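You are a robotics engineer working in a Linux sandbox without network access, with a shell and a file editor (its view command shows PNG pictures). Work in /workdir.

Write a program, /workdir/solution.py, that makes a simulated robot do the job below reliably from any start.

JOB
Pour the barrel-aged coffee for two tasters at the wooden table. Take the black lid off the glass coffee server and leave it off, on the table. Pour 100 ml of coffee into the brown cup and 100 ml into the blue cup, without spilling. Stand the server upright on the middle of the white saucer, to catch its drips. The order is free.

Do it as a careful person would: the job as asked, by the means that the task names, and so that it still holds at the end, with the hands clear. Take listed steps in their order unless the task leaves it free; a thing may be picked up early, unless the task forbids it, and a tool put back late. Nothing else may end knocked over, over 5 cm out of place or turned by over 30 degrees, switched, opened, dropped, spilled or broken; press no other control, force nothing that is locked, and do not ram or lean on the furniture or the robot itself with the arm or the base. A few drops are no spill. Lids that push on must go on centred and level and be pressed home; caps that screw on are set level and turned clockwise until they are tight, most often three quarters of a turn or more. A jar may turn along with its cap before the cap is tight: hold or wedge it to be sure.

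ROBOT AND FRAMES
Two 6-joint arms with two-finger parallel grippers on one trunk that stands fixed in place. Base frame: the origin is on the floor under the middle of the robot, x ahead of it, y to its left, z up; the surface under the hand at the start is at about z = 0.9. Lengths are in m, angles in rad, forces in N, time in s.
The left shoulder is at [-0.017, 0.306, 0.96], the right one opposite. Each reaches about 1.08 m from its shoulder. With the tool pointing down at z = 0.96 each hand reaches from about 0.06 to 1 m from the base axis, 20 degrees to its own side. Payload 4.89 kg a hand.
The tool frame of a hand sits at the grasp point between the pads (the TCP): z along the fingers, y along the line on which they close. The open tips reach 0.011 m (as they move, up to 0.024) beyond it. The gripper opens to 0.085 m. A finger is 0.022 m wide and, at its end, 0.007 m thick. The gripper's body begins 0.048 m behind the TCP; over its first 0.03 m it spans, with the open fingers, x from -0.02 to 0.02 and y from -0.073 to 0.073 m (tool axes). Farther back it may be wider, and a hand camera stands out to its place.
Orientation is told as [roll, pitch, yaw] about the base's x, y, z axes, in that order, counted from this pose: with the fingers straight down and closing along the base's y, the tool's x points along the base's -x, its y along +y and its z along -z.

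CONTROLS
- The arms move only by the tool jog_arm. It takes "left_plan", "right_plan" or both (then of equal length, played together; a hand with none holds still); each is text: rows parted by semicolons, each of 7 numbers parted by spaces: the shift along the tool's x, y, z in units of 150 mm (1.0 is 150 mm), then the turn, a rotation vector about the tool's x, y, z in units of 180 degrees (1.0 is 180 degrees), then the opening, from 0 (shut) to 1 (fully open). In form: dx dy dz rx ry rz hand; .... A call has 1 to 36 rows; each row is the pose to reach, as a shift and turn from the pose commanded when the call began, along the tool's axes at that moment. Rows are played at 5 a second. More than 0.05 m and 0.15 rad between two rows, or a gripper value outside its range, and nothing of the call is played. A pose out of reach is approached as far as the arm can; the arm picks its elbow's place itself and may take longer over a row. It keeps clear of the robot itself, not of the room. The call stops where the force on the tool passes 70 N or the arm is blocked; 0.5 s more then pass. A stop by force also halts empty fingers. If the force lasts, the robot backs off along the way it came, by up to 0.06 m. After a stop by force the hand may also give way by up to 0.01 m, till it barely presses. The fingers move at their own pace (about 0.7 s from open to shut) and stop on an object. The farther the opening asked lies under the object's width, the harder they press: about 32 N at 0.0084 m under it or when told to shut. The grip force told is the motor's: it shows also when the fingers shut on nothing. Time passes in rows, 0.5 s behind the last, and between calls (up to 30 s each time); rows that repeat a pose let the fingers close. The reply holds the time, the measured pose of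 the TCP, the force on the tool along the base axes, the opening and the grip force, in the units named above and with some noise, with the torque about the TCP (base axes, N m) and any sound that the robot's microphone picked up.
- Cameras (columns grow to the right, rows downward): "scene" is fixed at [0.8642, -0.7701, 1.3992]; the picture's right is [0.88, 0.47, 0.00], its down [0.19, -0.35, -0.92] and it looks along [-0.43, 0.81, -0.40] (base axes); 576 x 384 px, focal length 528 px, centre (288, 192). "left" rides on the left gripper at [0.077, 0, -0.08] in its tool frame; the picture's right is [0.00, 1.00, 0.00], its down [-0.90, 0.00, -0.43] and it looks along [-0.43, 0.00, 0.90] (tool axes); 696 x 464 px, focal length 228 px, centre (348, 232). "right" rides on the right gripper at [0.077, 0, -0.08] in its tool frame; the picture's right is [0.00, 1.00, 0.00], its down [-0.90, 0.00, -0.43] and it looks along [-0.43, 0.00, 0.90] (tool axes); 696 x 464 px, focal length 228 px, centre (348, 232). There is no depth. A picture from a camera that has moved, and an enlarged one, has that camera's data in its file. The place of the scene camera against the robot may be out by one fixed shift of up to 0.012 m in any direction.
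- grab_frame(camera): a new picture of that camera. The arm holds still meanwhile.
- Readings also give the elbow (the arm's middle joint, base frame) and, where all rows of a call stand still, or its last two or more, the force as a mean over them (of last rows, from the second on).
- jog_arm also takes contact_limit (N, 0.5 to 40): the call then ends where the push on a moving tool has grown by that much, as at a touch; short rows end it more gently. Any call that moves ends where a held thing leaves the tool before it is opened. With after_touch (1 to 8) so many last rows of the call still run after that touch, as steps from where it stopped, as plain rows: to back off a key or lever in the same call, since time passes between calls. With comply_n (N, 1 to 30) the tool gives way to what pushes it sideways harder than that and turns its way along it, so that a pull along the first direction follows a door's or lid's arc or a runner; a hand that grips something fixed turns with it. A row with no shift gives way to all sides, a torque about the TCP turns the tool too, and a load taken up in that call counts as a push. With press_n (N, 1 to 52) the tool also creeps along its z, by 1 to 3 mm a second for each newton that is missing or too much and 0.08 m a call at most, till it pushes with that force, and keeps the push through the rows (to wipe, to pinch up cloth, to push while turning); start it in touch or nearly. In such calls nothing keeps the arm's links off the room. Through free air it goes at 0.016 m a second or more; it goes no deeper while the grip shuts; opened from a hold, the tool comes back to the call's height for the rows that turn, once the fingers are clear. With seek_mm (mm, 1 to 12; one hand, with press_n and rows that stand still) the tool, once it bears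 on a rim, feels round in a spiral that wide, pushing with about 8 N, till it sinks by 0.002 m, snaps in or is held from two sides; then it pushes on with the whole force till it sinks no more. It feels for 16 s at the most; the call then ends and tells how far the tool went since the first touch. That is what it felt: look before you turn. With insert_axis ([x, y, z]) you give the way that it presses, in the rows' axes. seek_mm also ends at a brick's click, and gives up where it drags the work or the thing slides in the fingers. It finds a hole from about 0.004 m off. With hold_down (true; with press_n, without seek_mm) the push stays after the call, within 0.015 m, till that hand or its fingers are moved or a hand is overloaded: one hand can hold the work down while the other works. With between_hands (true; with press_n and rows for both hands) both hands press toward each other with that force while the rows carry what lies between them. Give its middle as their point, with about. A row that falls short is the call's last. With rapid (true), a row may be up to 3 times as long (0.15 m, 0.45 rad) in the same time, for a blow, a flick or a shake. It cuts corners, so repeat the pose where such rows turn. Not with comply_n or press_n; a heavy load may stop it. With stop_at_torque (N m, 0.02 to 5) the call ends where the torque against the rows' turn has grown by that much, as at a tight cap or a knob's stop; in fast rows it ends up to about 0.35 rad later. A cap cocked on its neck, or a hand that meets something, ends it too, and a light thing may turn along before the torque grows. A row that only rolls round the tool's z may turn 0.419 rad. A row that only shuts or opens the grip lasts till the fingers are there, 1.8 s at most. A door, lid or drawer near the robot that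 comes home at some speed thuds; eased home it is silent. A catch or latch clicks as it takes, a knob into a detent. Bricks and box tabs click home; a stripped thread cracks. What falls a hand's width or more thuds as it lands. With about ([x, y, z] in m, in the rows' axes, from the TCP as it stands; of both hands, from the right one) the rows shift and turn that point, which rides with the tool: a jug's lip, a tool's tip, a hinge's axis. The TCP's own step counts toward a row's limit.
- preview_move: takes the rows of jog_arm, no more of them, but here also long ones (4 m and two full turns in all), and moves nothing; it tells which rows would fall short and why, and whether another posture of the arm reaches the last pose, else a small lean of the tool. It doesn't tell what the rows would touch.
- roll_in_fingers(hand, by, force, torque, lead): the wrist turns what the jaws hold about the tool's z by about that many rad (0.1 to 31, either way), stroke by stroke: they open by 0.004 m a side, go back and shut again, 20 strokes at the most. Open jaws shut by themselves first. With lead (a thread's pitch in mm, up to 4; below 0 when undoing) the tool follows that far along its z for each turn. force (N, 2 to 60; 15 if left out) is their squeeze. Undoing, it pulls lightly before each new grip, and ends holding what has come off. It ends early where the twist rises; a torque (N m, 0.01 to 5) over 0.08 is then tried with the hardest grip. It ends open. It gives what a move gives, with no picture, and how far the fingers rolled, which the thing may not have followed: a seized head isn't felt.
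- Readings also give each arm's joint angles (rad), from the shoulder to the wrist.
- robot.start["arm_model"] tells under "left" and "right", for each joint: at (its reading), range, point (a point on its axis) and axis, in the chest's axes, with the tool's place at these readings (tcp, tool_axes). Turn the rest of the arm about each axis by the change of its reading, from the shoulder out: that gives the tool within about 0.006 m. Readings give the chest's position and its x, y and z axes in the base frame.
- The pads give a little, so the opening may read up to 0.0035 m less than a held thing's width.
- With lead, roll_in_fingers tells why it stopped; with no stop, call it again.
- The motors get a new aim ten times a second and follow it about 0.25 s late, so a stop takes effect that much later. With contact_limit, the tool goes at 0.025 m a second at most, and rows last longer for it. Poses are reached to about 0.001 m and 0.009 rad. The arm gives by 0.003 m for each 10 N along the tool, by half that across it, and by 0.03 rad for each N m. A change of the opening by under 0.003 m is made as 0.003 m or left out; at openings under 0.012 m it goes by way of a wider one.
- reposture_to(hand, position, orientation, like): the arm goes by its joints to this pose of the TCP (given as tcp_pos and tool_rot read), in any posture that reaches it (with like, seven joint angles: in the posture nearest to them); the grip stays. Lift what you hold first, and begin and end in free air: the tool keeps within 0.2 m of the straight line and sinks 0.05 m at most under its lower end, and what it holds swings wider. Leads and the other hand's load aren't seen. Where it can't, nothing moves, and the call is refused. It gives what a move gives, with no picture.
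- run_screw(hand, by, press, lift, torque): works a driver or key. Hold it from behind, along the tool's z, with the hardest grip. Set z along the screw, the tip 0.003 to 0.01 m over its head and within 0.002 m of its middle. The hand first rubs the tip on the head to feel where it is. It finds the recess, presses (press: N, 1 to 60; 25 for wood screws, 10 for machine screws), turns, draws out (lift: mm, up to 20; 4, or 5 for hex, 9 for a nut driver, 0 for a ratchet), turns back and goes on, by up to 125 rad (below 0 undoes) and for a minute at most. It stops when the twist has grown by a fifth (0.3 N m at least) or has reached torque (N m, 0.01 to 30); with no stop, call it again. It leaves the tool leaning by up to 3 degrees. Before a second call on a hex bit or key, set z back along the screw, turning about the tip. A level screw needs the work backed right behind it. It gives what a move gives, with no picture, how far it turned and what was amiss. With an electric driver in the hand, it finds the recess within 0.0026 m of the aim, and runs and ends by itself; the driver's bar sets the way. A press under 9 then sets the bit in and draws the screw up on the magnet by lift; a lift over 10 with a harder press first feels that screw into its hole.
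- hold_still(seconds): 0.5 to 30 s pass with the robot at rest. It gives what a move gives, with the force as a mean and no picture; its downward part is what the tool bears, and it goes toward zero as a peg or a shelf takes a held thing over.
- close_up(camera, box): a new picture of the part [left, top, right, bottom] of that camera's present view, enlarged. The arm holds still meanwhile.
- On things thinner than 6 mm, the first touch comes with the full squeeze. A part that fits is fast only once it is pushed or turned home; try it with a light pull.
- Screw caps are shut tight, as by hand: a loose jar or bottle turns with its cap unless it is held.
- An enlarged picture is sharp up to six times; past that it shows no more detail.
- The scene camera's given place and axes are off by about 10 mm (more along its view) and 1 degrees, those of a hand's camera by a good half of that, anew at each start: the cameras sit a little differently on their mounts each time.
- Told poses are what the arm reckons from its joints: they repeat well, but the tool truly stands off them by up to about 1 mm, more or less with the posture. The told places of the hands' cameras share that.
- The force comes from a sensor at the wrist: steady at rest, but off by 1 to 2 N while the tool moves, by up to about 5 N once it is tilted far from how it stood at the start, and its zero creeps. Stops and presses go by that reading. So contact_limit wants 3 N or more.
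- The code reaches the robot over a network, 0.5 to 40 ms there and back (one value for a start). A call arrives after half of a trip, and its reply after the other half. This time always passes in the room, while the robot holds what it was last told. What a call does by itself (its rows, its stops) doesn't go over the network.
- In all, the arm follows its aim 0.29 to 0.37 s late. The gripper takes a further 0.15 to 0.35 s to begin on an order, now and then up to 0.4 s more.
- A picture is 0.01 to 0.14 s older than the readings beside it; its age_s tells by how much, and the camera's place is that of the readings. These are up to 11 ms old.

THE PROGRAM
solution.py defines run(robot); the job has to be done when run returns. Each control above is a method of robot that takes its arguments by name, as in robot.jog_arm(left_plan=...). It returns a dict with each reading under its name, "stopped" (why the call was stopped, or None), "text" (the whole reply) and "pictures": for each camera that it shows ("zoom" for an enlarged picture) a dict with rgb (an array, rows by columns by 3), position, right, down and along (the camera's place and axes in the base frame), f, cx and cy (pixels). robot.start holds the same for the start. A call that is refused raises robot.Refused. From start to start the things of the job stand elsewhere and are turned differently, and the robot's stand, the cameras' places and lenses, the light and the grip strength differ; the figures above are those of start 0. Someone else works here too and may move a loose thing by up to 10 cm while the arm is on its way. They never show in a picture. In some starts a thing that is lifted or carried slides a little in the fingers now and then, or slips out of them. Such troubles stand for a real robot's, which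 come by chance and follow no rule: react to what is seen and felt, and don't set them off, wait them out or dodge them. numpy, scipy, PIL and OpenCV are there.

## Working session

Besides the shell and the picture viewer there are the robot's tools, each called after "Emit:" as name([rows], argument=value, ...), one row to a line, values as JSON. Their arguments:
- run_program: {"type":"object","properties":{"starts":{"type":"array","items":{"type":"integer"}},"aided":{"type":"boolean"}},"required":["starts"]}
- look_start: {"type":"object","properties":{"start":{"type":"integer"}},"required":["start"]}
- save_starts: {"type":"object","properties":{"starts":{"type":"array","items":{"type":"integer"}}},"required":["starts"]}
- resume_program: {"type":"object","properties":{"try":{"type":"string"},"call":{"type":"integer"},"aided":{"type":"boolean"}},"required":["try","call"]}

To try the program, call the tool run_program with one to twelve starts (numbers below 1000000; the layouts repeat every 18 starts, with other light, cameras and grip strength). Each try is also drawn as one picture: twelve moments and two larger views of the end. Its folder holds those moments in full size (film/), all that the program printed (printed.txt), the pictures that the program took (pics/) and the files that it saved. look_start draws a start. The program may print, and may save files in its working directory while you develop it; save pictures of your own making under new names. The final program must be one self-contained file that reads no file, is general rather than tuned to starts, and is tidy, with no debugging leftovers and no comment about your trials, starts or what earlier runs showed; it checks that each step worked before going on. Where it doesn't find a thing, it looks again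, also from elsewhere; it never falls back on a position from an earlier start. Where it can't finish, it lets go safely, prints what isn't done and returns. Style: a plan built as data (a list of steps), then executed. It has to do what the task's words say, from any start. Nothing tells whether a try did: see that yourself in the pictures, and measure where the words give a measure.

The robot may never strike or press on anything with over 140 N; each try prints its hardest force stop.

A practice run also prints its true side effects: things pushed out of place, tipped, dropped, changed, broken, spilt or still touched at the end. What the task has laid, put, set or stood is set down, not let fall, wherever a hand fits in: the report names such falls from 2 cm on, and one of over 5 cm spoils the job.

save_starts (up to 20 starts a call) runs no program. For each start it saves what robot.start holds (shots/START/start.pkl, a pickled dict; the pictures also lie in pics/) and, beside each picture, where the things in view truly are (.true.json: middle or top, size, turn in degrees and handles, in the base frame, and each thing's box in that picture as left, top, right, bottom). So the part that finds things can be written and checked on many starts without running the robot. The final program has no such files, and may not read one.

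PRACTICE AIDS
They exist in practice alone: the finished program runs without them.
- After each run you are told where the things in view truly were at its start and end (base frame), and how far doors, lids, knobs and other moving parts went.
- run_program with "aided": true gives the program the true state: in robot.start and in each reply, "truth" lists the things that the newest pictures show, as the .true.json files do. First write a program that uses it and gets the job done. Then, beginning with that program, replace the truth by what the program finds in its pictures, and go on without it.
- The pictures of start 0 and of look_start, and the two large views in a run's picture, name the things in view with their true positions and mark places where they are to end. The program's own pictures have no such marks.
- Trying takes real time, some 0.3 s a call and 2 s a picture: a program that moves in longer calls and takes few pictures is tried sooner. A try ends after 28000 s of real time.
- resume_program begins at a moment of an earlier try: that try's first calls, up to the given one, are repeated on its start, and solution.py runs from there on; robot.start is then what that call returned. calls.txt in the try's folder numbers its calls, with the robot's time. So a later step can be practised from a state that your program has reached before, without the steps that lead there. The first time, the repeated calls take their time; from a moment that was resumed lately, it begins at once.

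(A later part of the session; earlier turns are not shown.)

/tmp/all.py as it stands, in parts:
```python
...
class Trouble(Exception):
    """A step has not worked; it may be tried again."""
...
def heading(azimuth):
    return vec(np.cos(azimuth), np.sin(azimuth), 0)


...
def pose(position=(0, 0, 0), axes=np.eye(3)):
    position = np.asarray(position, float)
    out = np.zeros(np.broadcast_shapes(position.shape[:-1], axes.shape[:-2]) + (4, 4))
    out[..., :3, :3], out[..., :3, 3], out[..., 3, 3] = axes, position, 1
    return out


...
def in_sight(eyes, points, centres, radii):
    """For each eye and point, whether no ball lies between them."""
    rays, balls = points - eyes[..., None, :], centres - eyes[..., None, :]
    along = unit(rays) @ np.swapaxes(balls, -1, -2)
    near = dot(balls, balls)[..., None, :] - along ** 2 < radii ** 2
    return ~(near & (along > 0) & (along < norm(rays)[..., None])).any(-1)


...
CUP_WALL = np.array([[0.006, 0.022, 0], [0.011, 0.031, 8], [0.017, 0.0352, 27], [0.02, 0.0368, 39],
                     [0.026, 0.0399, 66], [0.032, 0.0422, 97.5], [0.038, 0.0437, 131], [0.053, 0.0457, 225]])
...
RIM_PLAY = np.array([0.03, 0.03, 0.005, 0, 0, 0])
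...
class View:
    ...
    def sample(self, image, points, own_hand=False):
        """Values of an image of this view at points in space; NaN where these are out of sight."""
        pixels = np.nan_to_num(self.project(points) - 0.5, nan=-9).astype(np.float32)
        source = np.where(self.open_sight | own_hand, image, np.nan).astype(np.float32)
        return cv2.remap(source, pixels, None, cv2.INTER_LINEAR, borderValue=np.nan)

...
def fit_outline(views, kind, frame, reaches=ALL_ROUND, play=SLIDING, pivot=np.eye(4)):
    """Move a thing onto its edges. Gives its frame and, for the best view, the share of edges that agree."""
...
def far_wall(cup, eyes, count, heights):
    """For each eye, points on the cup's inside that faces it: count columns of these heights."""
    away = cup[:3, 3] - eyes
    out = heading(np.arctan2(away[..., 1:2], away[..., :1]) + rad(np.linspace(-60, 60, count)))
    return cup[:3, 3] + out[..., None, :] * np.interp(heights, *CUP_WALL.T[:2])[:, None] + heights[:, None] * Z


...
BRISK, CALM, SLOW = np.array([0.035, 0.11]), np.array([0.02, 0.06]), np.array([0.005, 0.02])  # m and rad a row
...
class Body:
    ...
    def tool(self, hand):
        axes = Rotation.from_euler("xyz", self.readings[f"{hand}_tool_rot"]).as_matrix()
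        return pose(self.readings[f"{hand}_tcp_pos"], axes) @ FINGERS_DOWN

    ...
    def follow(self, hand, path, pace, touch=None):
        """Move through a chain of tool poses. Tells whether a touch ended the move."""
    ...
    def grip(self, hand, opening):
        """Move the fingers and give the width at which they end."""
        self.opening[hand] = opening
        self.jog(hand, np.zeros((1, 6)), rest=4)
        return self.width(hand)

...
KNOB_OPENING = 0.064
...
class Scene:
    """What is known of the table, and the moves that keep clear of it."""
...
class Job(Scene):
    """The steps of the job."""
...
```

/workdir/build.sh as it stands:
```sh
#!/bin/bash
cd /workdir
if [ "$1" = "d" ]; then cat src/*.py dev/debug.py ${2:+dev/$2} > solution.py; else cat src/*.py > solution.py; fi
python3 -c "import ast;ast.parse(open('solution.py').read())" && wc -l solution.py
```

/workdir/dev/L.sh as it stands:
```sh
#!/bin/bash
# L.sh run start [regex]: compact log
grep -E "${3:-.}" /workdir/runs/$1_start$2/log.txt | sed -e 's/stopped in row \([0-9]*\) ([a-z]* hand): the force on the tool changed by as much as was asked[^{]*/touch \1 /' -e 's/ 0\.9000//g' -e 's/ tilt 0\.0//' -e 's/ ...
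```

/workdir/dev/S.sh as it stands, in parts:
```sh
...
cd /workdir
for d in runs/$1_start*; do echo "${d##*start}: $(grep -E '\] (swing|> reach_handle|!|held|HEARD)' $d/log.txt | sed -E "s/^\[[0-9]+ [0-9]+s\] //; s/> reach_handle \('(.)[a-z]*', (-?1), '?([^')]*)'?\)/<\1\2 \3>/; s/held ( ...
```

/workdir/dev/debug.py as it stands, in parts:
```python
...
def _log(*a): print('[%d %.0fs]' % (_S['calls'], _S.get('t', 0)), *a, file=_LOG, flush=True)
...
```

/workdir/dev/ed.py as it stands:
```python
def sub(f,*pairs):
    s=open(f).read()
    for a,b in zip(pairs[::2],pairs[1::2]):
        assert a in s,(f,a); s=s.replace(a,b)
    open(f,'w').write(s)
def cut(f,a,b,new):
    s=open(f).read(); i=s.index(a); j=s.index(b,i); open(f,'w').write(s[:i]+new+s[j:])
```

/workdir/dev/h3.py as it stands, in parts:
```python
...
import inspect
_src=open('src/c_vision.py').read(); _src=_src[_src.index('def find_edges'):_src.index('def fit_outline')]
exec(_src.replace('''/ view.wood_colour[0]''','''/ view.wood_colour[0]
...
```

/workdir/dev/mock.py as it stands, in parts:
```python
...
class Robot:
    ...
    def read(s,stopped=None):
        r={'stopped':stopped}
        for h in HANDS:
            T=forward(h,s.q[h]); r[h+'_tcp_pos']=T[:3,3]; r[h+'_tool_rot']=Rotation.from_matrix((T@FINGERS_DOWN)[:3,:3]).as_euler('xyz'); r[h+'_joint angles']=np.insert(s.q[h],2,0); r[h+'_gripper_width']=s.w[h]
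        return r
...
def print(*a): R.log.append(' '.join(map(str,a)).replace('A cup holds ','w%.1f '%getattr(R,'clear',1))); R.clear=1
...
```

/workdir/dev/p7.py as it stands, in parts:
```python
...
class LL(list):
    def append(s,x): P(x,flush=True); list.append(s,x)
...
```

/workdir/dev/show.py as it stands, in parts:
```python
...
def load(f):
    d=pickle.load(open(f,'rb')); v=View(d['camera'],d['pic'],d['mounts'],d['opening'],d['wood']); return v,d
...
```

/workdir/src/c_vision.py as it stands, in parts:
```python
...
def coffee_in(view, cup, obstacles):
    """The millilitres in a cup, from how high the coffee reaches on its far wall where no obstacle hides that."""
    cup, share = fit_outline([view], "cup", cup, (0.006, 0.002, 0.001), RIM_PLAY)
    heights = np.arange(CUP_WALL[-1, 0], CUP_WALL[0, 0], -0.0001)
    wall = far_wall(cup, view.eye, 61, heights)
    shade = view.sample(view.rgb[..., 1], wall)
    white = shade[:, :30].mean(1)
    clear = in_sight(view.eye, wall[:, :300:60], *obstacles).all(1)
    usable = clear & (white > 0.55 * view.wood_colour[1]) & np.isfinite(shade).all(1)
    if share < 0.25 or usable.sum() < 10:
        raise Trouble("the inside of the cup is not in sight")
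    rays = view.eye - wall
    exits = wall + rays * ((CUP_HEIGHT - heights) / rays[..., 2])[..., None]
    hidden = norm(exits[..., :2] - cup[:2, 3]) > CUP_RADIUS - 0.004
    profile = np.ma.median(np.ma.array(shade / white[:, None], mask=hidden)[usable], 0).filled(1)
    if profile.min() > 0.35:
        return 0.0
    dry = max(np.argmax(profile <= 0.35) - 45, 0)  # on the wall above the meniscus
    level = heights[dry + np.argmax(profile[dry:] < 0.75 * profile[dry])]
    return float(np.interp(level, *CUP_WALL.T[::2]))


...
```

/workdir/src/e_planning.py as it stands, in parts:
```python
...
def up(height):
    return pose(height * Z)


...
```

View /workdir/dev/o.png

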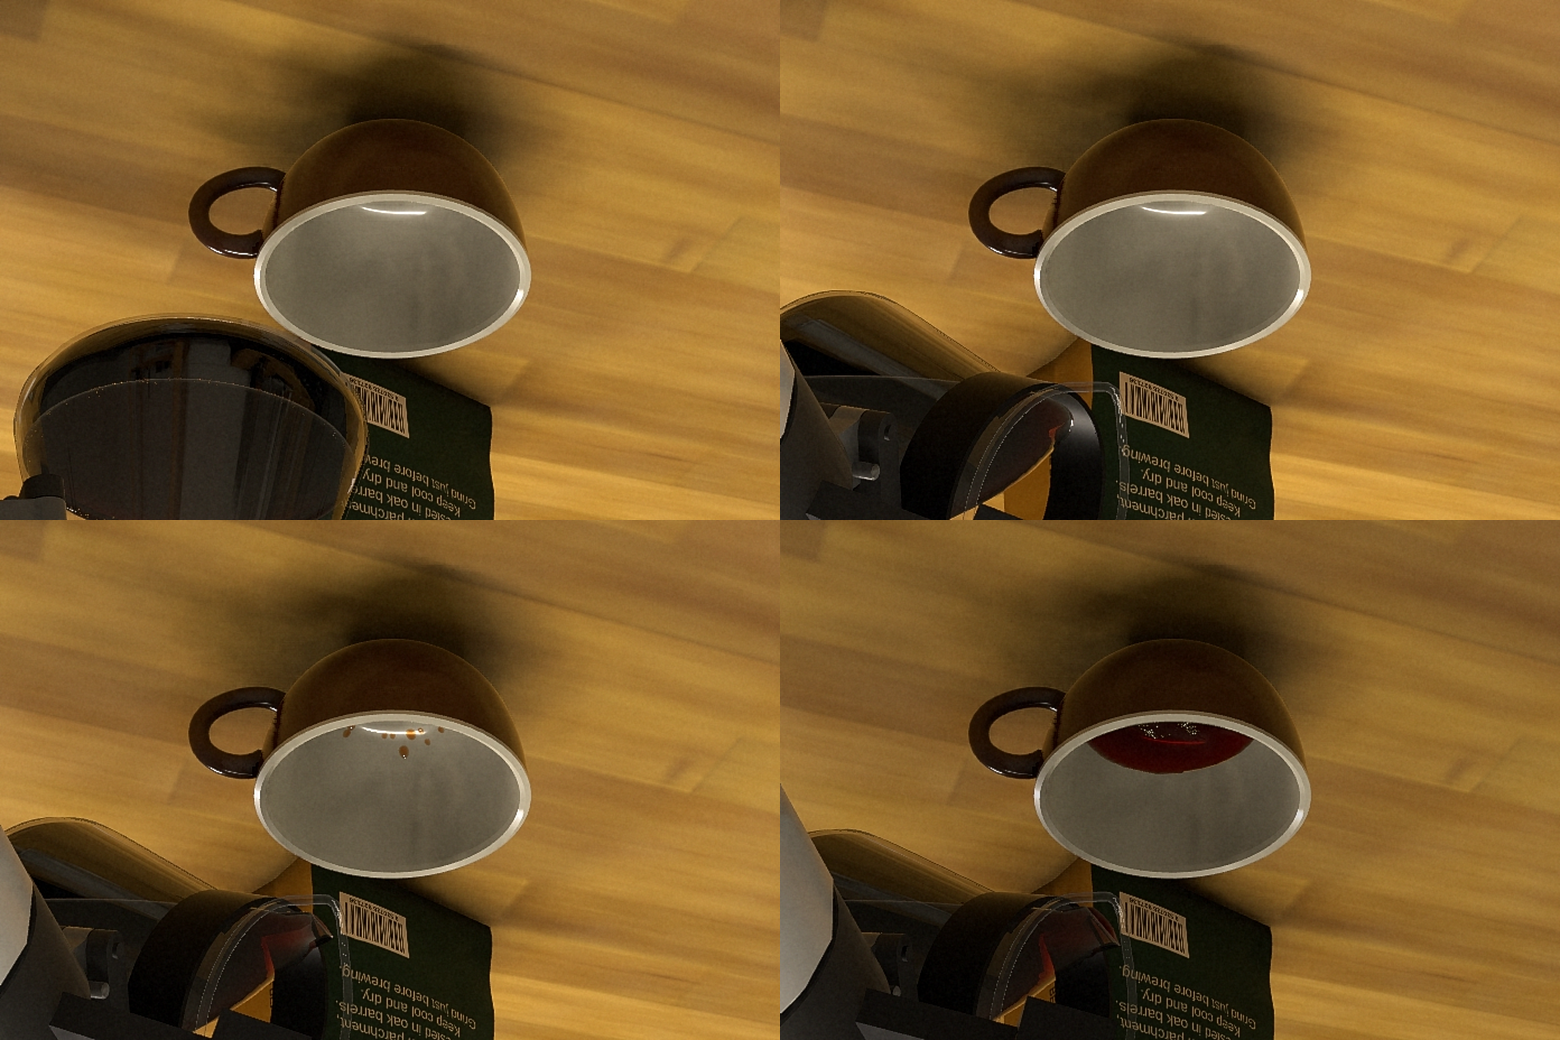

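```bash
cd /workdir; export OMP_NUM_THREADS=1; cat > dev/h11.py <<'E'
exec(open('dev/h1.py').read().split("if __name__=='__main__':\n    D=")[0])
def info(f):
    view,d=load(f); cup=d['cup']; obstacles=d['obs']
    cup, share = fit_outline([view], "cup", cup, (0.006, 0.002, 0.001), RIM_PLAY)
    heights = np.arange(CUP_WALL[-1, 0], CUP_WALL[0, 0], -0.0001)
    wall = far_wall(cup, view.eye, 61, heights)
    shade = view.sample(view.rgb[..., 1], wall)
    white = shade[:, :30].mean(1)
    clear = in_sight(view.eye, wall[:, :300:60], *obstacles).all(1)
    w=white[clear]/view.wood_colour[1]
    return share,clear.sum(),np.percentile(w,[10,50,90]) if len(w) else np.zeros(3),(w>0.55).sum()
for n in (195,198,201,204): print(n,*info('runs/042_start111/v%d_level.pkl'%n))
R=[]
for run in sorted(glob.glob('runs/04*_start*')):
    fs=sorted(glob.glob(run+'/v*_level.pkl'))
    for f in fs[3::5]:
        s,c,w,n=info(f); R.append((s,c,w[1],n,f))
for k in range(4):
    print(k,[(round(float(r[k]),2),r[4][5:-10]) for r in sorted(R,key=lambda r:r[k])[:8]])
print(np.percentile([r[2] for r in R],[5,25,50,75])*100)
E
python3 dev/h11.py
```

```text
195 1.0 61 [0.6 0.6 0.7] 58
198 1.0 61 [0.6 0.7 0.7] 61
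201 1.0 61 [0.5 0.6 0.6] 52
204 1.0 61 [0.5 0.5 0.5] 3Traceback (most recent call last):
  File "/workdir/dev/h11.py", line 17, in <module>
    s,c,w,n=info(f); R.append((s,c,w[1],n,f))
            ~~~~^^^
  File "/workdir/dev/h11.py", line 3, in info
    view,d=load(f); cup=d['cup']; obstacles=d['obs']
                                            ~^^^^^^^
KeyError: 'obs'
```

```bash
cd /workdir; export OMP_NUM_THREADS=1; sed -i "s/glob.glob('runs\/04\*_start\*')/glob.glob('runs\/04[123]_start*')/; s/obstacles=d\['obs'\]/obstacles=d.get('obs') or (np.array([[9,9,9.]]),np.array([0.1]))/" dev/h11.py; python3 dev/h11.py
```

```text
195 1.0 61 [0.6 0.6 0.7] 58
198 1.0 61 [0.6 0.7 0.7] 61
201 1.0 61 [0.5 0.6 0.6] 52
204 1.0 61 [0.5 0.5 0.5] 3
0 [(0.67, '041_start73/v116'), (0.68, '041_start73/v129'), (0.68, '041_start73/v141'), (0.68, '043_start113/v170'), (0.68, '043_start113/v183'), (0.69, '041_start73/v101'), (0.69, '042_start109/v143'), (0.71, '043_start113/v158')]
1 [(44.0, '042_start111/v243'), (54.0, '042_start111/v230'), (61.0, '041_start101/v168'), (61.0, '041_start101/v182'), (61.0, '041_start101/v194'), (61.0, '041_start101/v218'), (61.0, '041_start101/v231'), (61.0, '041_start101/v244')]
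2 [(0.52, '042_start111/v204'), (0.58, '041_start72/v115'), (0.59, '041_start72/v101'), (0.6, '041_start79/v221'), (0.6, '041_start76/v178'), (0.6, '041_start76/v166'), (0.61, '042_start107/v220'), (0.61, '042_start111/v230')]
3 [(3.0, '042_start111/v204'), (38.0, '042_start107/v220'), (44.0, '042_start111/v243'), (47.0, '041_start79/v221'), (48.0, '042_start107/v232'), (52.0, '042_start104/v243'), (53.0, '041_start73/v129'), (54.0, '042_start111/v230')]
[ 61.6  82.1  98.1 112.6]
```

```bash
cd /workdir; for f in dev/y3*.py dev/y4.py; do echo "## $f"; head -c 500 $f; done; python3 - <<'E'
import sys; sys.path.insert(0,'dev')
from ed import sub
sub('src/c_vision.py','''    white = shade[:, :30].mean(1)
''','''    white = np.nan_to_num(shade[:, :30].mean(1), nan=1).clip(min=1)
''','''    usable = clear & (white > 0.55 * view.wood_colour[1]) & np.isfinite(shade).all(1)
''','''    lit = white > max(0.3 * view.wood_colour[1], 0.6 * np.percentile(white, 75))
    usable = clear & lit & np.isfinite(shade).all(1)
''')
E
```

```text
## dev/y3.py

def truth_server(job, hand):
    v = job.body.look(hand); t = [t for t in v.truth if t['name'] == 'coffee server'][0]
    a = rad(t['yaw']); c = np.array(t['centre'][:2]) + 0.0113 * heading(a)[:2]
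    return standing(*c, a + np.pi), t
def run(robot):
    job = Job(robot); job.survey(); body = job.body
    hand, side = 'right', -1; first = True
    for pitch, x, h, opening, roll, out_by in ((23, 0.0755, 0.085, 0.0145, 12, 0), (23, 0.0755, 0.085, 0.017, 12, 0.001), (23, 0.0765, 0.080, 0.0145, 11,## dev/y30.py

def run(robot):
    b = Body(robot); h = 'right'
    def tr(tag):
        v = b.look(h); _Im.fromarray(v.rgb.astype(np.uint8)).save('m_%s.png' % tag)
        print(tag, b.tool(h)[:3, 3], b.width(h), _tr(v, 'server'))
    tr('a'); b.line(h, b.tool(h) @ back(-0.025)); tr('b'); b.grip(h, 0.021); tr('c')
    for k in range(6):
        b.line(h, b.tool(h) @ back(-0.006), SLOW); tr('d%d' % k)
## dev/y31.py

def run(robot):
    j = Job(robot); b = j.body; np.set_printoptions(precision=2)
    for k in range(3):
        for h in HANDS:
            v = b.look(h); print(h, offset(b.tool(h) @ CAMERA_MOUNT, v.told) * 1000, end=' ')
            b.line(h, b.tool(h) @ nudge(np.array([0.05, 0, -0.02, 0.2, 0.1, 0.6])))
        print()
## dev/y32.py

def run(robot):
    j=Job(robot); b=j.body; np.set_printoptions(precision=3); h='left'
    c=np.array([t for t in robot.start['truth'] if t['name']=='coffee bag'][0]['centre'])
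    j.park('right'); j.park(h); b.opening[h]=0.0
    j.travel('right',inverse('right',-1,pose([0.62,0.03,1.09])@turn(Z,1.75)@turn(Y,-0.1)@LEVEL))
    d=c*MIRROR[h]-SHOULDER; upper=c[0]<0.5
    q0=math.atan2(d[1],d[0])-math.asin((0.138 if upper else 0.007)/norm(d[:2]))
    def Q(q1): return np.array([q0,q1,1.85-q1 if not ## dev/y33.py

_bc = beside_cup
def beside_cup(cup, azimuth, lift): return _bc(cup, azimuth, lift * 0 + 0.08)
## dev/y34.py

TW = (-7, 0, -7, 0); PITCH = 16
def run(robot):
    j = Job(robot); b = j.body; j.regroup(); j.take_lid_off()
    for hand in HANDS: j.park(hand)
    for twist in TW:
        opts = [(w, hook(*w, rad(PITCH), 0)) for w in itertools.product(HANDS, (1, -1), (1, -1))]
        fr = np.array([j.server, up(0.05) @ j.server @ turn(Z, 0.06), up(0.05) @ j.server @ turn(Z, -0.06)])
        w, h = max(opts, key=lambda o: o[1].ease_standing(j.work_space(o[1].hand), fr).min())
        if h.ease_standing(j.wo## dev/y4.py

import re
def run(robot):
    job = Job(robot); body = job.body; hand = 'right'; out = []
    job.travel('left', np.array([-0.45, -0.6, 1.3, 1.1, 1.57, 0]))
    job.travel(hand, np.array([0.0, 0.1, 1.0, 1.1, 1.57, 0]))
    q = body.joints(hand)
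    def probe(qs):
        rows = np.column_stack([offset(body.tool(hand), forward(hand, qs)) / ROW_UNITS, np.zeros(len(qs)) + 0.13])
        t = robot.preview_move(right_plan=";".join(" ".join(f"{value:.5f}" for value in row) for row in rows))['text']
 
```

```bash
cd /workdir; cat > dev/y22.py <<'E'

# fault injection (practice only)
_run = run
def run(robot):
    seed = int(abs(robot.start['left_tcp_pos'][0] * 1e4 + robot.start['right_tcp_pos'][1] * 1e5)); rng = np.random.default_rng(seed)
    kind = FAULTS[rng.integers(len(FAULTS))]; print('FAULT', kind); _log('FAULT', kind); done = set()
    def off(f, lo=0.06, hi=0.1):
        d = heading(rng.uniform(0, 7)) * rng.uniform(lo, hi); print('belief off by', d.round(3)); return pose(d) @ f
    _id = Scene.identify
    def ident(self, views):
        _id(self, views)
        if 'id' in done: return
        done.add('id')
        if 'A' in kind: k = rng.integers(2); self.cups[k] = off(self.cups[k])
        if 'S' in kind: self.saucer = off(self.saucer)
        if 'B' in kind: self.server = off(self.server)
    Scene.identify = ident
    _ll = Job.lay_lid_down
    def ll(self, hand, shift):
        if 'D' in kind and 'lid' not in done:
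            done.add('lid'); b = self.body; t = b.tool(hand)
            b.follow(hand, np.array([up(0.03) @ t, up(0.03) @ pose(shift) @ t]), CALM); b.grip(hand, KNOB_OPENING); b.grip(hand, 0)
            raise Trouble('fake slip')
        _ll(self, hand, shift)
        if 'E' in kind: self.server = off(self.server)
    Job.lay_lid_down = ll
    _sd = Job.set_down
    def sd(self, frame, *views):
        if 'C' in kind and views and 'sd' not in done: done.add('sd'); frame = off(frame, 0.016, 0.02)
        _sd(self, frame, *views)
    Job.set_down = sd
    _run(robot)
FAULTS = ['AC', 'SB', 'DC', 'ES', 'AD']
E
./build.sh d y22.py
```

```text
1734 solution.py
```

Emit:
run_program(starts=[114,115,116,117,118,120,122,123,124,125,126,127], aided=true)

```text
start 114: the program ran to its end; ended at 443 s after 254 calls; force stops 0; side effects: none; picture: runs/044_start114/film.png
truly, at the start (base frame, m): coffee server middle [0.509, -0.3, 0.96], turned -11.0 degrees; coffee cup middle [0.352, -0.095, 0.929], turned 146.0 degrees; coffee cup middle [0.727, 0.043, 0.929], turned -87.0 degrees; saucer middle [0.971, -0.024, 0.91], turned -124.0 degrees; server lid middle [0.52, -0.302, 1.017], turned -11.0 degrees; coffee bag middle [0.508, 0.218, 0.992], turned 71.0 degrees
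truly, at the end (base frame, m): coffee server middle [0.978, -0.028, 0.971], turned 149.0 degrees; coffee cup middle [0.352, -0.095, 0.929], turned 146.0 degrees; coffee cup middle [0.727, 0.043, 0.929], turned -87.0 degrees; saucer middle [0.97, -0.024, 0.91], turned -126.0 degrees; coffee bag middle [0.508, 0.218, 0.992], turned 71.0 degrees
truly, parts that move: kitchen scale tare button slides from 0 (shut) to 2 (open) mm: -0 at the start, -0 to -0 on the way, -0 at the end
FAULT SB
belief off by [ 0.049 -0.073  0.   ]
belief off by [-0.037  0.05   0.   ]
Could not take the lid off and lay it on the table: the lid is not where it was.
A cup holds 98 ml.
A cup holds 99 ml.
Done.

start 115: the program ran to its end; ended at 542 s after 310 calls; force stops 0; side effects: none; picture: runs/044_start115/film.png
truly, at the start (base frame, m): coffee server middle [0.797, 0.154, 0.96], turned -128.0 degrees; coffee cup middle [1.036, -0.084, 0.929], turned 116.0 degrees; coffee cup middle [0.791, -0.211, 0.929], turned 40.0 degrees; saucer middle [0.385, -0.077, 0.91], turned -128.0 degrees; teaspoon middle [0.57, -0.33, 0.907], turned -6.0 degrees; kitchen scale middle [0.56, 0.13, 0.909], turned -90.0 degrees; kitchen scale tare button middle [0.474, 0.075, 0.919], slid to -0.0 (shut 0.0, open 0.002); server lid middle [0.79, 0.145, 1.017], turned -128.0 degrees
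truly, at the end (base frame, m): coffee server middle [0.39, -0.086, 0.971], turned 102.0 degrees; coffee cup middle [1.036, -0.084, 0.929], turned 116.0 degrees; coffee cup middle [0.791, -0.211, 0.929], turned 40.0 degrees; saucer middle [0.385, -0.076, 0.91], turned -129.0 degrees
truly, parts that move: kitchen scale tare button slides from 0 (shut) to 2 (open) mm: -0 at the start, -0 to -0 on the way, -0 at the end
FAULT AD
belief off by [-0.049  0.056  0.   ]
Could not take the lid off and lay it on the table: fake slip.
A cup holds 101 ml.
Could not pour 100 ml into the other cup: there is no room to pour.
A cup holds 99 ml.
Done.

start 116: the program ran to its end; ended at 464 s after 270 calls; force stops 0; side effects: none; picture: runs/044_start116/film.png
truly, at the start (base frame, m): coffee server middle [0.6, -0.295, 0.96], turned 65.0 degrees; coffee cup middle [0.294, 0.101, 0.929], turned 159.0 degrees; coffee cup middle [0.542, 0.154, 0.929], turned -172.0 degrees; saucer middle [0.984, -0.04, 0.91], turned 75.0 degrees; server lid middle [0.605, -0.285, 1.017], turned 65.0 degrees; coffee bag middle [0.508, 0.289, 0.992], turned 71.0 degrees
truly, at the end (base frame, m): coffee server middle [0.987, -0.051, 0.971], turned 102.0 degrees; coffee cup middle [0.294, 0.101, 0.929], turned 160.0 degrees; coffee cup middle [0.542, 0.154, 0.929], turned -172.0 degrees; saucer middle [0.984, -0.04, 0.91], turned 76.0 degrees; coffee bag middle [0.508, 0.289, 0.992], turned 71.0 degrees
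truly, parts that move: kitchen scale tare button slides from 0 (shut) to 2 (open) mm: -0 at the start, -0 to -0 on the way, -0 at the end
FAULT SB
belief off by [-0.043  0.045  0.   ]
belief off by [-0.06  -0.021  0.   ]
Could not take the lid off and lay it on the table: the lid was not felt on the server.
A cup holds 101 ml.
A cup holds 99 ml.
Done.

start 117: the program ran to its end; ended at 854 s after 497 calls; force stops 0; side effects: none; picture: runs/044_start117/film.png
truly, at the start (base frame, m): coffee server middle [0.531, -0.04, 0.96], turned -137.0 degrees; coffee cup middle [0.295, -0.042, 0.929], turned -40.0 degrees; coffee cup middle [0.571, 0.166, 0.929], turned -99.0 degrees; saucer middle [0.8, -0.018, 0.91], turned 95.0 degrees; coffee bag middle [0.422, 0.331, 0.992], turned 71.0 degrees; server lid middle [0.523, -0.048, 1.017], turned -137.0 degrees
truly, at the end (base frame, m): coffee server middle [0.805, 0.001, 0.972], turned -47.0 degrees; coffee cup middle [0.295, -0.042, 0.929], turned -40.0 degrees; coffee cup middle [0.571, 0.166, 0.929], turned -99.0 degrees; saucer middle [0.803, -0.017, 0.91], turned 97.0 degrees; coffee bag middle [0.422, 0.331, 0.992], turned 71.0 degrees
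truly, parts that move: kitchen scale tare button slides from 0 (shut) to 2 (open) mm: -0 at the start, -0 to -0 on the way, -0 at the end
FAULT DC
Could not take the lid off and lay it on the table: fake slip.
A cup holds 100 ml.
A cup holds 101 ml.
belief off by [0.014 0.008 0.   ]
Could not stand the server on the middle of the saucer: the server is not where it was.
Could not stand the server on the middle of the saucer: the server swings in the fingers.
Could not stand the server on the middle of the saucer: the server is not where it was.
Could not stand the server on the middle of the saucer: the server is not where it was.
Could not stand the server on the middle of the saucer: the server is not where it was.
Not done: stand the server on the middle of the saucer; take the hands clear.

start 118: the program ran to its end; ended at 425 s after 247 calls; force stops 0; side effects: none; picture: runs/044_start118/film.png
truly, at the start (base frame, m): coffee server middle [0.409, -0.12, 0.96], turned 131.0 degrees; coffee cup middle [0.404, 0.229, 0.929], turned -19.0 degrees; coffee cup middle [0.424, 0.067, 0.929], turned -178.0 degrees; saucer middle [0.941, 0.073, 0.91], turned -58.0 degrees; coffee bag middle [0.549, 0.381, 0.992], turned 71.0 degrees; server lid middle [0.402, -0.112, 1.017], turned 131.0 degrees; teaspoon middle [0.83, 0.28, 0.907], turned 174.0 degrees
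truly, at the end (base frame, m): coffee server middle [0.932, 0.078, 0.971], turned -22.0 degrees; coffee cup middle [0.404, 0.229, 0.929], turned -19.0 degrees; coffee cup middle [0.424, 0.067, 0.929], turned -178.0 degrees; saucer middle [0.941, 0.073, 0.91], turned -58.0 degrees; coffee bag middle [0.549, 0.381, 0.992], turned 71.0 degrees; server lid middle [0.305, -0.242, 0.911], turned 131.0 degrees
truly, parts that move: kitchen scale tare button slides from 0 (shut) to 2 (open) mm: -0 at the start, -0 to -0 on the way, -0 at the end
FAULT SB
belief off by [-0.027 -0.089  0.   ]
belief off by [ 0.04  -0.047  0.   ]
Could not take the lid off and lay it on the table: the lid is not where it was.
A cup holds 101 ml.
A cup holds 98 ml.
Done.

start 120: the program ran to its end; ended at 483 s after 270 calls; force stops 0; side effects: none; picture: runs/044_start120/film.png
truly, at the start (base frame, m): coffee server middle [0.52, -0.073, 0.96], turned 132.0 degrees; coffee cup middle [0.308, 0.008, 0.929], turned -172.0 degrees; coffee cup middle [0.688, 0.127, 0.929], turned 90.0 degrees; saucer middle [0.857, -0.049, 0.91], turned -1.0 degrees; coffee bag middle [0.508, 0.217, 0.992], turned 71.0 degrees; server lid middle [0.513, -0.065, 1.017], turned 133.0 degrees; teaspoon middle [0.83, 0.23, 0.907], turned 174.0 degrees; kitchen scale middle [0.84, -0.23, 0.909], turned 90.0 degrees
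truly, at the end (base frame, m): coffee server middle [0.857, -0.064, 0.971], turned 118.0 degrees; coffee cup middle [0.308, 0.008, 0.929], turned -172.0 degrees; coffee cup middle [0.688, 0.127, 0.929], turned 90.0 degrees; saucer middle [0.858, -0.049, 0.91], turned -3.0 degrees; coffee bag middle [0.508, 0.217, 0.992], turned 71.0 degrees; server lid middle [0.462, -0.218, 0.911], turned 133.0 degrees
truly, parts that move: kitchen scale tare button slides from 0 (shut) to 2 (open) mm: -0 at the start, -0 to -0 on the way, -0 at the end
FAULT AC
belief off by [0.084 0.005 0.   ]
A cup holds 100 ml.
Could not pour 100 ml into the other cup: the cup has been moved.
A cup holds 100 ml.
belief off by [-0.012 -0.014  0.   ]
Could not stand the server on the middle of the saucer: the server is not where it was.
Done.

start 122: the program ran to its end; ended at 529 s after 311 calls; force stops 0; side effects: none; picture: runs/044_start122/film.png
truly, at the start (base frame, m): coffee server middle [0.87, 0.207, 0.96], turned 117.0 degrees; coffee cup middle [0.977, -0.024, 0.929], turned -43.0 degrees; coffee cup middle [0.754, 0.029, 0.929], turned -171.0 degrees; saucer middle [0.282, -0.075, 0.91], turned -90.0 degrees; kitchen scale tare button middle [0.474, 0.175, 0.919], slid to -0.0 (shut 0.0, open 0.002); kitchen scale middle [0.56, 0.23, 0.909], turned -90.0 degrees
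truly, at the end (base frame, m): coffee server middle [0.285, -0.084, 0.971], turned 111.0 degrees; coffee cup middle [0.977, -0.024, 0.929], turned -43.0 degrees; coffee cup middle [0.754, 0.029, 0.929], turned -171.0 degrees; saucer middle [0.282, -0.074, 0.91], turned -91.0 degrees; kitchen scale tare button middle [0.474, 0.175, 0.919], slid to -0.0 (shut 0.0, open 0.002); kitchen scale middle [0.56, 0.23, 0.909], turned -90.0 degrees
truly, parts that move: kitchen scale tare button slides from 0 (shut) to 2 (open) mm: -0 at the start, -0 to -0 on the way, -0 at the end
FAULT SB
belief off by [0.083 0.047 0.   ]
belief off by [ 0.012 -0.095  0.   ]
Could not take the lid off and lay it on the table: the lid is not where it was.
A cup holds 103 ml.
A cup holds 98 ml.
Done.

start 123: the program ran to its end; ended at 410 s after 247 calls; force stops 0; side effects: none; picture: runs/044_start123/film.png
truly, at the start (base frame, m): coffee server middle [0.427, -0.207, 0.96], turned 19.0 degrees; coffee cup middle [0.447, -0.024, 0.929], turned 47.0 degrees; coffee cup middle [0.37, 0.139, 0.929], turned -177.0 degrees; saucer middle [0.773, 0.0, 0.91], turned 33.0 degrees; server lid middle [0.437, -0.203, 1.017], turned 19.0 degrees; coffee bag middle [0.508, 0.196, 0.992], turned 71.0 degrees
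truly, at the end (base frame, m): coffee server middle [0.772, -0.009, 0.971], turned 84.0 degrees; coffee cup middle [0.447, -0.024, 0.929], turned 47.0 degrees; coffee cup middle [0.37, 0.139, 0.929], turned -177.0 degrees; saucer middle [0.773, 0.001, 0.91], turned 33.0 degrees; server lid middle [0.436, -0.364, 0.911], turned 19.0 degrees
truly, parts that move: kitchen scale tare button slides from 0 (shut) to 2 (open) mm: -0 at the start, -0 to -0 on the way, -0 at the end
FAULT AD
belief off by [-0.03   0.077  0.   ]
Could not take the lid off and lay it on the table: fake slip.
A cup holds 98 ml.
A cup holds 99 ml.
Done.

start 124: the program ran to its end; ended at 626 s after 351 calls; force stops 0; side effects: none; picture: runs/044_start124/film.png
truly, at the start (base frame, m): coffee server middle [0.457, -0.208, 0.96], turned -77.0 degrees; coffee cup middle [0.4, 0.188, 0.929], turned -161.0 degrees; coffee cup middle [0.657, 0.043, 0.929], turned 112.0 degrees; saucer middle [0.963, 0.058, 0.91], turned 47.0 degrees; server lid middle [0.459, -0.219, 1.017], turned -77.0 degrees; coffee bag middle [0.559, 0.331, 0.992], turned 71.0 degrees
truly, at the end (base frame, m): coffee server middle [0.93, 0.084, 0.976], turned -3.0 degrees; coffee cup middle [0.4, 0.188, 0.929], turned -161.0 degrees; coffee cup middle [0.657, 0.043, 0.929], turned 112.0 degrees; saucer middle [0.962, 0.072, 0.91], turned 72.0 degrees; coffee bag middle [0.559, 0.331, 0.992], turned 71.0 degrees
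truly, parts that move: kitchen scale tare button slides from 0 (shut) to 2 (open) mm: -0 at the start, -0 to -0 on the way, -0 at the end
FAULT AC
belief off by [0.058 0.076 0.   ]
A cup holds 99 ml.
Could not pour 100 ml into the other cup: the cup has been moved.
A cup holds 99 ml.
belief off by [-0.006  0.017  0.   ]
Could not stand the server on the middle of the saucer: the server is not where it was.
Could not stand the server on the middle of the saucer: the saucer is not to be seen.
Could not stand the server on the middle of the saucer: the server is not where it was.
Could not stand the server on the middle of the saucer: the saucer is not to be seen.
Could not stand the server on the middle of the saucer: the saucer is not to be seen.
Not done: stand the server on the middle of the saucer; take the hands clear.

start 125: the program ran to its end; ended at 977 s after 537 calls; force stops 0; side effects: none; picture: runs/044_start125/film.png
truly, at the start (base frame, m): coffee server middle [0.442, -0.155, 0.96], turned -13.0 degrees; coffee cup middle [0.279, 0.354, 0.929], turned -116.0 degrees; coffee cup middle [0.567, 0.155, 0.929], turned -154.0 degrees; saucer middle [0.965, 0.057, 0.91], turned -44.0 degrees; server lid middle [0.453, -0.158, 1.017], turned -13.0 degrees; coffee bag middle [0.508, 0.367, 0.992], turned 71.0 degrees; teaspoon middle [0.83, 0.23, 0.907], turned 174.0 degrees
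truly, at the end (base frame, m): coffee server middle [0.954, 0.063, 0.971], turned -16.0 degrees; coffee cup middle [0.279, 0.354, 0.929], turned -116.0 degrees; coffee cup middle [0.567, 0.155, 0.929], turned -154.0 degrees; saucer middle [0.964, 0.062, 0.91], turned -55.0 degrees; coffee bag middle [0.508, 0.367, 0.992], turned 71.0 degrees
truly, parts that move: kitchen scale tare button slides from 0 (shut) to 2 (open) mm: -0 at the start, -0 to -0 on the way, -0 at the end
FAULT AC
belief off by [0.01  0.083 0.   ]
A cup holds 102 ml.
Could not pour 100 ml into the other cup: the cup has been moved.
A cup holds 98 ml.
belief off by [0.007 0.019 0.   ]
Could not stand the server on the middle of the saucer: the server is not where it was.
Could not stand the server on the middle of the saucer: a finger met the handle.
Could not stand the server on the middle of the saucer: a finger met the handle.
Could not stand the server on the middle of the saucer: the saucer is not to be seen.
Done.

start 126: the program ran to its end; ended at 575 s after 351 calls; force stops 0; side effects: none; picture: runs/044_start126/film.png
truly, at the start (base frame, m): coffee server middle [0.525, -0.283, 0.96], turned 171.0 degrees; coffee cup middle [0.336, -0.238, 0.929], turned 143.0 degrees; coffee cup middle [0.36, 0.107, 0.929], turned -69.0 degrees; saucer middle [0.718, 0.096, 0.91], turned -116.0 degrees; server lid middle [0.514, -0.282, 1.017], turned 171.0 degrees; coffee bag middle [0.508, 0.242, 0.992], turned 71.0 degrees
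truly, at the end (base frame, m): coffee server middle [0.712, 0.104, 0.971], turned -39.0 degrees; coffee cup middle [0.336, -0.238, 0.929], turned 143.0 degrees; coffee cup middle [0.36, 0.107, 0.929], turned -69.0 degrees; saucer middle [0.718, 0.097, 0.91], turned -117.0 degrees; coffee bag middle [0.508, 0.242, 0.992], turned 71.0 degrees
truly, parts that move: kitchen scale tare button slides from 0 (shut) to 2 (open) mm: -0 at the start, -0 to -0 on the way, -0 at the end
FAULT AD
belief off by [ 0.092 -0.025  0.   ]
Could not take the lid off and lay it on the table: fake slip.
A cup holds 100 ml.
A cup holds 98 ml.
Done.

start 127: the program ran to its end; ended at 701 s after 377 calls; force stops 0; side effects: none; picture: runs/044_start127/film.png
truly, at the start (base frame, m): coffee server middle [0.764, 0.206, 0.96], turned 105.0 degrees; coffee cup middle [0.981, 0.033, 0.929], turned 128.0 degrees; coffee cup middle [0.695, -0.121, 0.929], turned -81.0 degrees; saucer middle [0.366, -0.048, 0.91], turned 10.0 degrees; kitchen scale tare button middle [0.474, 0.175, 0.919], slid to -0.0 (shut 0.0, open 0.002); kitchen scale middle [0.56, 0.23, 0.909], turned -90.0 degrees; teaspoon middle [0.57, -0.23, 0.907], turned -6.0 degrees; server lid middle [0.761, 0.217, 1.017], turned 105.0 degrees
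truly, at the end (base frame, m): coffee server middle [0.364, -0.057, 0.97], turned 95.0 degrees; coffee cup middle [0.981, 0.033, 0.929], turned 128.0 degrees; coffee cup middle [0.695, -0.121, 0.929], turned -81.0 degrees; saucer middle [0.365, -0.048, 0.91], turned 10.0 degrees; kitchen scale tare button middle [0.474, 0.175, 0.919], slid to -0.0 (shut 0.0, open 0.002); kitchen scale middle [0.56, 0.23, 0.909], turned -90.0 degrees
truly, parts that move: kitchen scale tare button slides from 0 (shut) to 2 (open) mm: -0 at the start, -0 to -0 on the way, -0 at the end
FAULT AC
belief off by [-0.043  0.062  0.   ]
Could not pour 100 ml into one cup: the cup is not to be seen.
Could not pour 100 ml into one cup: the cup has been moved.
A cup holds 101 ml.
A cup holds 98 ml.
belief off by [-0.019 -0.002  0.   ]
Could not stand the server on the middle of the saucer: the server is not where it was.
Could not stand the server on the middle of the saucer: the server is not where it was.
Done.
```

```bash
cd /workdir; export OMP_NUM_THREADS=1; for r in 042 043 044; do for d in runs/${r}_*; do grep -A2 '> grasp_lid' $d/log.txt | grep 'fit lid' | sed -E 's/.*share ([0-9.]+) moved \[ *([-0-9.]+) +([-0-9.]+).*/\1(\2,\3)/' | sed -E 's/(\.[0-9])[0-9]*([,)])/\1\2/g' | tr '\n' ' '; done; echo; done; echo; for d in runs/04[234]_*; do grep -A9 '> lay_lid' $d/log.txt | grep 'fit lid' | sed -E 's/.*share ([0-9.]+) .*/\1/' | tr '\n' ' '; done; echo; W=170 dev/L.sh 044 116 | head -24 | tail -12; W=170 dev/L.sh 044 127 | grep -B22 -A8 'cup is not' | head -50; W=170 dev/L.sh 044 127 'search|watch|fit cup' | head -24
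```

```text
0.86(1.3,0.8) 0.81(0.3,1.6) 0.68(-0.6,-3.1) 0.86(-0.2,0.5) 0.53(1.0,0.1) 0.62(1.6,-1.0) 0.79(-0.1,1.3) 0.82(0.0,-1.3) 0.83(-0.3,0.1) 0.81(-0.0,-0.0) 0.86(-0.0,0.6) 0.64(-0.9,-0.2) 
0.83(1.7,0.5) 0.51(0.9,0.4) 0.57(-0.9,-0.3) 
0.10(7.0,-3.8) 0.68(-1.4,-1.0) 0.81(-1.2,1.4) 0.36(-3.7,-9.2) 0.50(-0.3,0.4) 0.82(-0.2,-1.1) 0.21(0.1,-6.4) 0.85(0.7,1.3) 0.86(0.8,0.4) 0.06(-13.7,-5.3) 0.68(-0.8,-1.9) 0.72(0.9,0.8) 0.75(-0.4,0.7) 0.58(0.0,-1.3) 0.79(-0.2,1.4) 1.00(0.6,-2.4) 

0.94 0.94 0.64 0.93 0.96 0.99 0.94 1.00 0.96 0.93 0.93 0.78 0.92 0.83 0.74 0.62 0.56 0.94 0.94 1.00 0.99 0.60 1.00 
[86 149s] fit lid 1 0.6038 -0.2846 1.0060 az -116.2 share 0.50 moved [-0.319 0.414 0. ] [ 0. 0. -0.] T(0.6050 -0.2850 1.0060 az -115 tilt 0)
[90 153s] STOP touch 6 {'right': ([0.6042, -0.2847, 1.0342], [-0.5, -0.2, 1.8], 0.0643)}
[93 156s] HEARD pop
[93 156s] grip right 0 -> 0.0451 [0.6041, -0.2848, 1.0391] [-0.5, -0.1, 2.1]
[93 156s] > lay_lid_down right
[97 162s] STOP touch 6 {'right': ([0.5214, -0.146, 0.9327], [-0.2, 0.2, 1.3], 0.0451)}
[98 165s] grip right 0.064 -> 0.0646 [0.5206, -0.1459, 0.9328] [-0.1, 0.2, 0.3]
[101 167s] search lid [([0.52, -0.146], 0.83)]
[101 167s] fit lid 1 0.5197 -0.1444 az 0.0 share 0.56 moved [-0.273 1.602 0. ] [0. 0. 0.] T(0.5210 -0.1460 az -115 tilt 0)
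[101 167s] > pick_up_server
[101 167s] > reach_handle ('right', -1, '+1/p8/s6')
[107 208s] stands right 1 0.6038 -0.2854 az -114.2 share 0.30 moved [0.3 0.7 0. ] [0. 0. 2.] T(0.6048 -0.2848 az -115 tilt 0)
[56 92s] search lid [([0.708, 0.058], 0.82)]
[87 172s] > watch cup 0.9314 0.1056 az 0.0
[90 178s] fit cup 1 0.9201 0.1088 az 0.0 share 0.07 moved [-11.342 3.165 0. ] [0. 0. 0.] T(0.9730 0.0432 az -52 tilt 0) T(0.6970 -0.1338 az 99 tilt 0)
[90 178s] search cup [([0.964, 0.05], 0.32)]
[90 178s] > watch cup 0.9314 0.1056 az 0.0
[93 182s] fit cup 1 0.9256 0.1099 az 0.0 share 0.08 moved [-5.777 4.269 0. ] [0. 0. 0.] T(0.9730 0.0432 az -52 tilt 0) T(0.6970 -0.1338 az 99 tilt 0)
[93 182s] search cup [([0.968, 0.046], 0.31)]
[93 182s] > watch cup 0.9314 0.1056 az 0.0
[96 184s] fit cup 1 0.9159 0.1158 az 0.0 share 0.10 moved [-15.495 10.223 0. ] [0. 0. 0.] T(0.9730 0.0432 az -52 tilt 0) T(0.6970 -0.1338 az 99 tilt 0)
[96 184s] search cup [([0.968, 0.046], 0.34)]
[104 224s] > watch cup 0.9314 0.1056 az 0.0
[107 228s] fit cup 1 0.9262 0.0983 az 0.0 share 0.10 moved [-5.252 -7.337 0. ] [0. 0. 0.] T(0.9730 0.0432 az -52 tilt 0) T(0.6970 -0.1338 az 99 tilt 0)
[107 228s] search cup [([0.968, 0.05], 0.34)]
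[107 228s] > watch cup 0.9314 0.1056 az 0.0
[110 231s] fit cup 1 0.9217 0.1201 az 0.0 share 0.11 moved [-9.671 14.447 0. ] [0. 0. 0.] T(0.9730 0.0432 az -52 tilt 0) T(0.6970 -0.1338 az 99 tilt 0)
[110 231s] search cup [([0.968, 0.05], 0.38)]
[116 270s] > watch cup 0.9709 0.0459 az 0.0
[119 276s] fit cup 1 0.9717 0.0440 az 0.0 share 0.82 moved [ 0.845 -1.916 0. ] [0. 0. 0.] T(0.9730 0.0432 az -52 tilt 0) T(0.6970 -0.1338 az 99 tilt 0)
[179 364s] > watch cup 0.6974 -0.1345 az 0.0
[182 370s] fit cup 1 0.6969 -0.1323 az 0.0 share 0.99 moved [-0.477 2.187 0. ] [0. 0. 0.] T(0.9730 0.0432 az -52 tilt 0) T(0.6970 -0.1338 az 99 tilt 0)
[224 441s] > watch saucer 0.3657 -0.0488 az 0.0
[353 672s] > watch saucer 0.3663 -0.0493 az 0.0
```

```bash
cd /workdir; grep -H '\] stands [a-z]* 1 ' runs/04[234]*/log.txt | sed -E 's/runs\/(...)_start([0-9]*)\/log.txt:\[([0-9]*) .* share ([0-9.]*) moved (.*) T\(.*az (.*)\)/\4 \1 \2 \3 \5 \6/' | tr -s ' ' | sort -n | head -32; grep -h '\] stands [a-z]* 1 ' runs/04[234]*/log.txt | wc -l;  grep -h '\] stands [a-z]* 10 ' runs/04[234]*/log.txt | sed -E 's/.* share ([0-9.]*) .*/\1/' | sort -n | awk '{a[NR]=$1} END{for(i=1;i<=NR;i+=int(NR/20)) printf "%s ",a[i]}'
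```

```text
0.00 044 117 398 [-1.4 2. 0. ] [ 0. 0. 40.7] 133 tilt 8
0.00 044 117 448 [-2.8 -7.2 0. ] [ 0. 0. 40.8] 133 tilt 8
0.22 044 117 495 [ 1.3 -7.5 0. ] [0. 0. 1.8] 133 tilt 8
0.24 044 117 285 [ 2.1 10.3 0. ] [ 0. 0. -7.1] 127 tilt 7
0.27 044 124 217 [ 3.2 -4.3 0. ] [ 0. 0. 27.1] 177 tilt 11
0.28 044 127 333 [3.2 9. 0. ] [ 0. 0. -8.6] -86 tilt 8
0.29 042 111 109 [ 0.5 -2.2 0. ] [0. 0. 3.1] -18 tilt 0
0.29 044 117 339 [2.3 2.6 0. ] [ 0. 0. -4.2] 127 tilt 7
0.29 044 117 445 [ 1. -5.6 0. ] [0. 0. 2.] 133 tilt 8
0.30 044 116 107 [0.3 0.7 0. ] [0. 0. 2.] -115 tilt 0
0.30 044 125 103 [ 1.1 -2.3 0. ] [ 0. 0. -0.7] 121 tilt 0
0.32 043 102 107 [ 0.1 -0.2 0. ] [0. 0. 0.3] -89 tilt 0
0.32 044 120 225 [-2.7 19.2 0. ] [0. 0. 0.9] -62 tilt 5
0.32 044 127 289 [-1.3 -5.6 0. ] [ -0. -0. -91.3] -86 tilt 8
0.32 044 127 330 [-1.9 -7.5 0. ] [0. 0. 4.4] -86 tilt 8
0.34 042 111 275 [-1.5 2.9 0. ] [ 0. 0. -1.9] -72 tilt 1
0.34 044 117 336 [ 1.4 -6.5 0. ] [0. 0. 2.] 127 tilt 7
0.34 044 117 395 [ -3.1 -11.7 0. ] [0. 0. 5.3] 133 tilt 8
0.35 043 102 217 [ 0.4 -0.6 0. ] [ 0. 0. -0.2] -112 tilt 0
0.36 044 114 244 [1. 1.2 0. ] [0. 0. 0.1] -31 tilt 1
0.36 044 124 299 [14.4 -6.8 0. ] [0. 0. 2.1] 177 tilt 11
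0.36 044 125 311 [ 3.8 14.6 0. ] [ 0. 0. -9.3] 174 tilt 7
0.36 044 125 356 [ 0.3 -8.2 0. ] [0. 0. 4.] 174 tilt 7
0.36 044 125 412 [-0.6 -9.9 0. ] [0. 0. 4.8] 174 tilt 8
0.37 042 105 231 [-0.5 -0.4 0. ] [0. 0. 4.2] -97 tilt 1
0.37 044 127 66 [1.8 0.5 0. ] [0. 0. 0.3] -75 tilt 0
0.38 042 110 234 [-1.9 3.4 0. ] [ 0. 0. -0.3] -141 tilt 0
0.38 044 125 484 [-1.4 -8.5 0. ] [0. 0. 4.2] 172 tilt 8
0.39 042 103 115 [2.6 2.1 0. ] [ 0. 0. -0.8] -62 tilt 0
0.39 042 107 110 [-0.9 3.8 0. ] [ 0. 0. -0.6] -98 tilt 0
0.39 044 127 286 [ -5.7 -10.8 0. ] [0. 0. 5.4] -86 tilt 8
0.40 043 106 212 [0.2 0.2 0. ] [ 0. 0. -0.1] 102 tilt 0
164
0.30 0.45 0.49 0.53 0.54 0.57 0.59 0.59 0.60 0.61 0.63 0.65 0.67 0.71 0.71 0.73 0.73 0.75 0.77 0.78 0.80 0.87 0.90 
```

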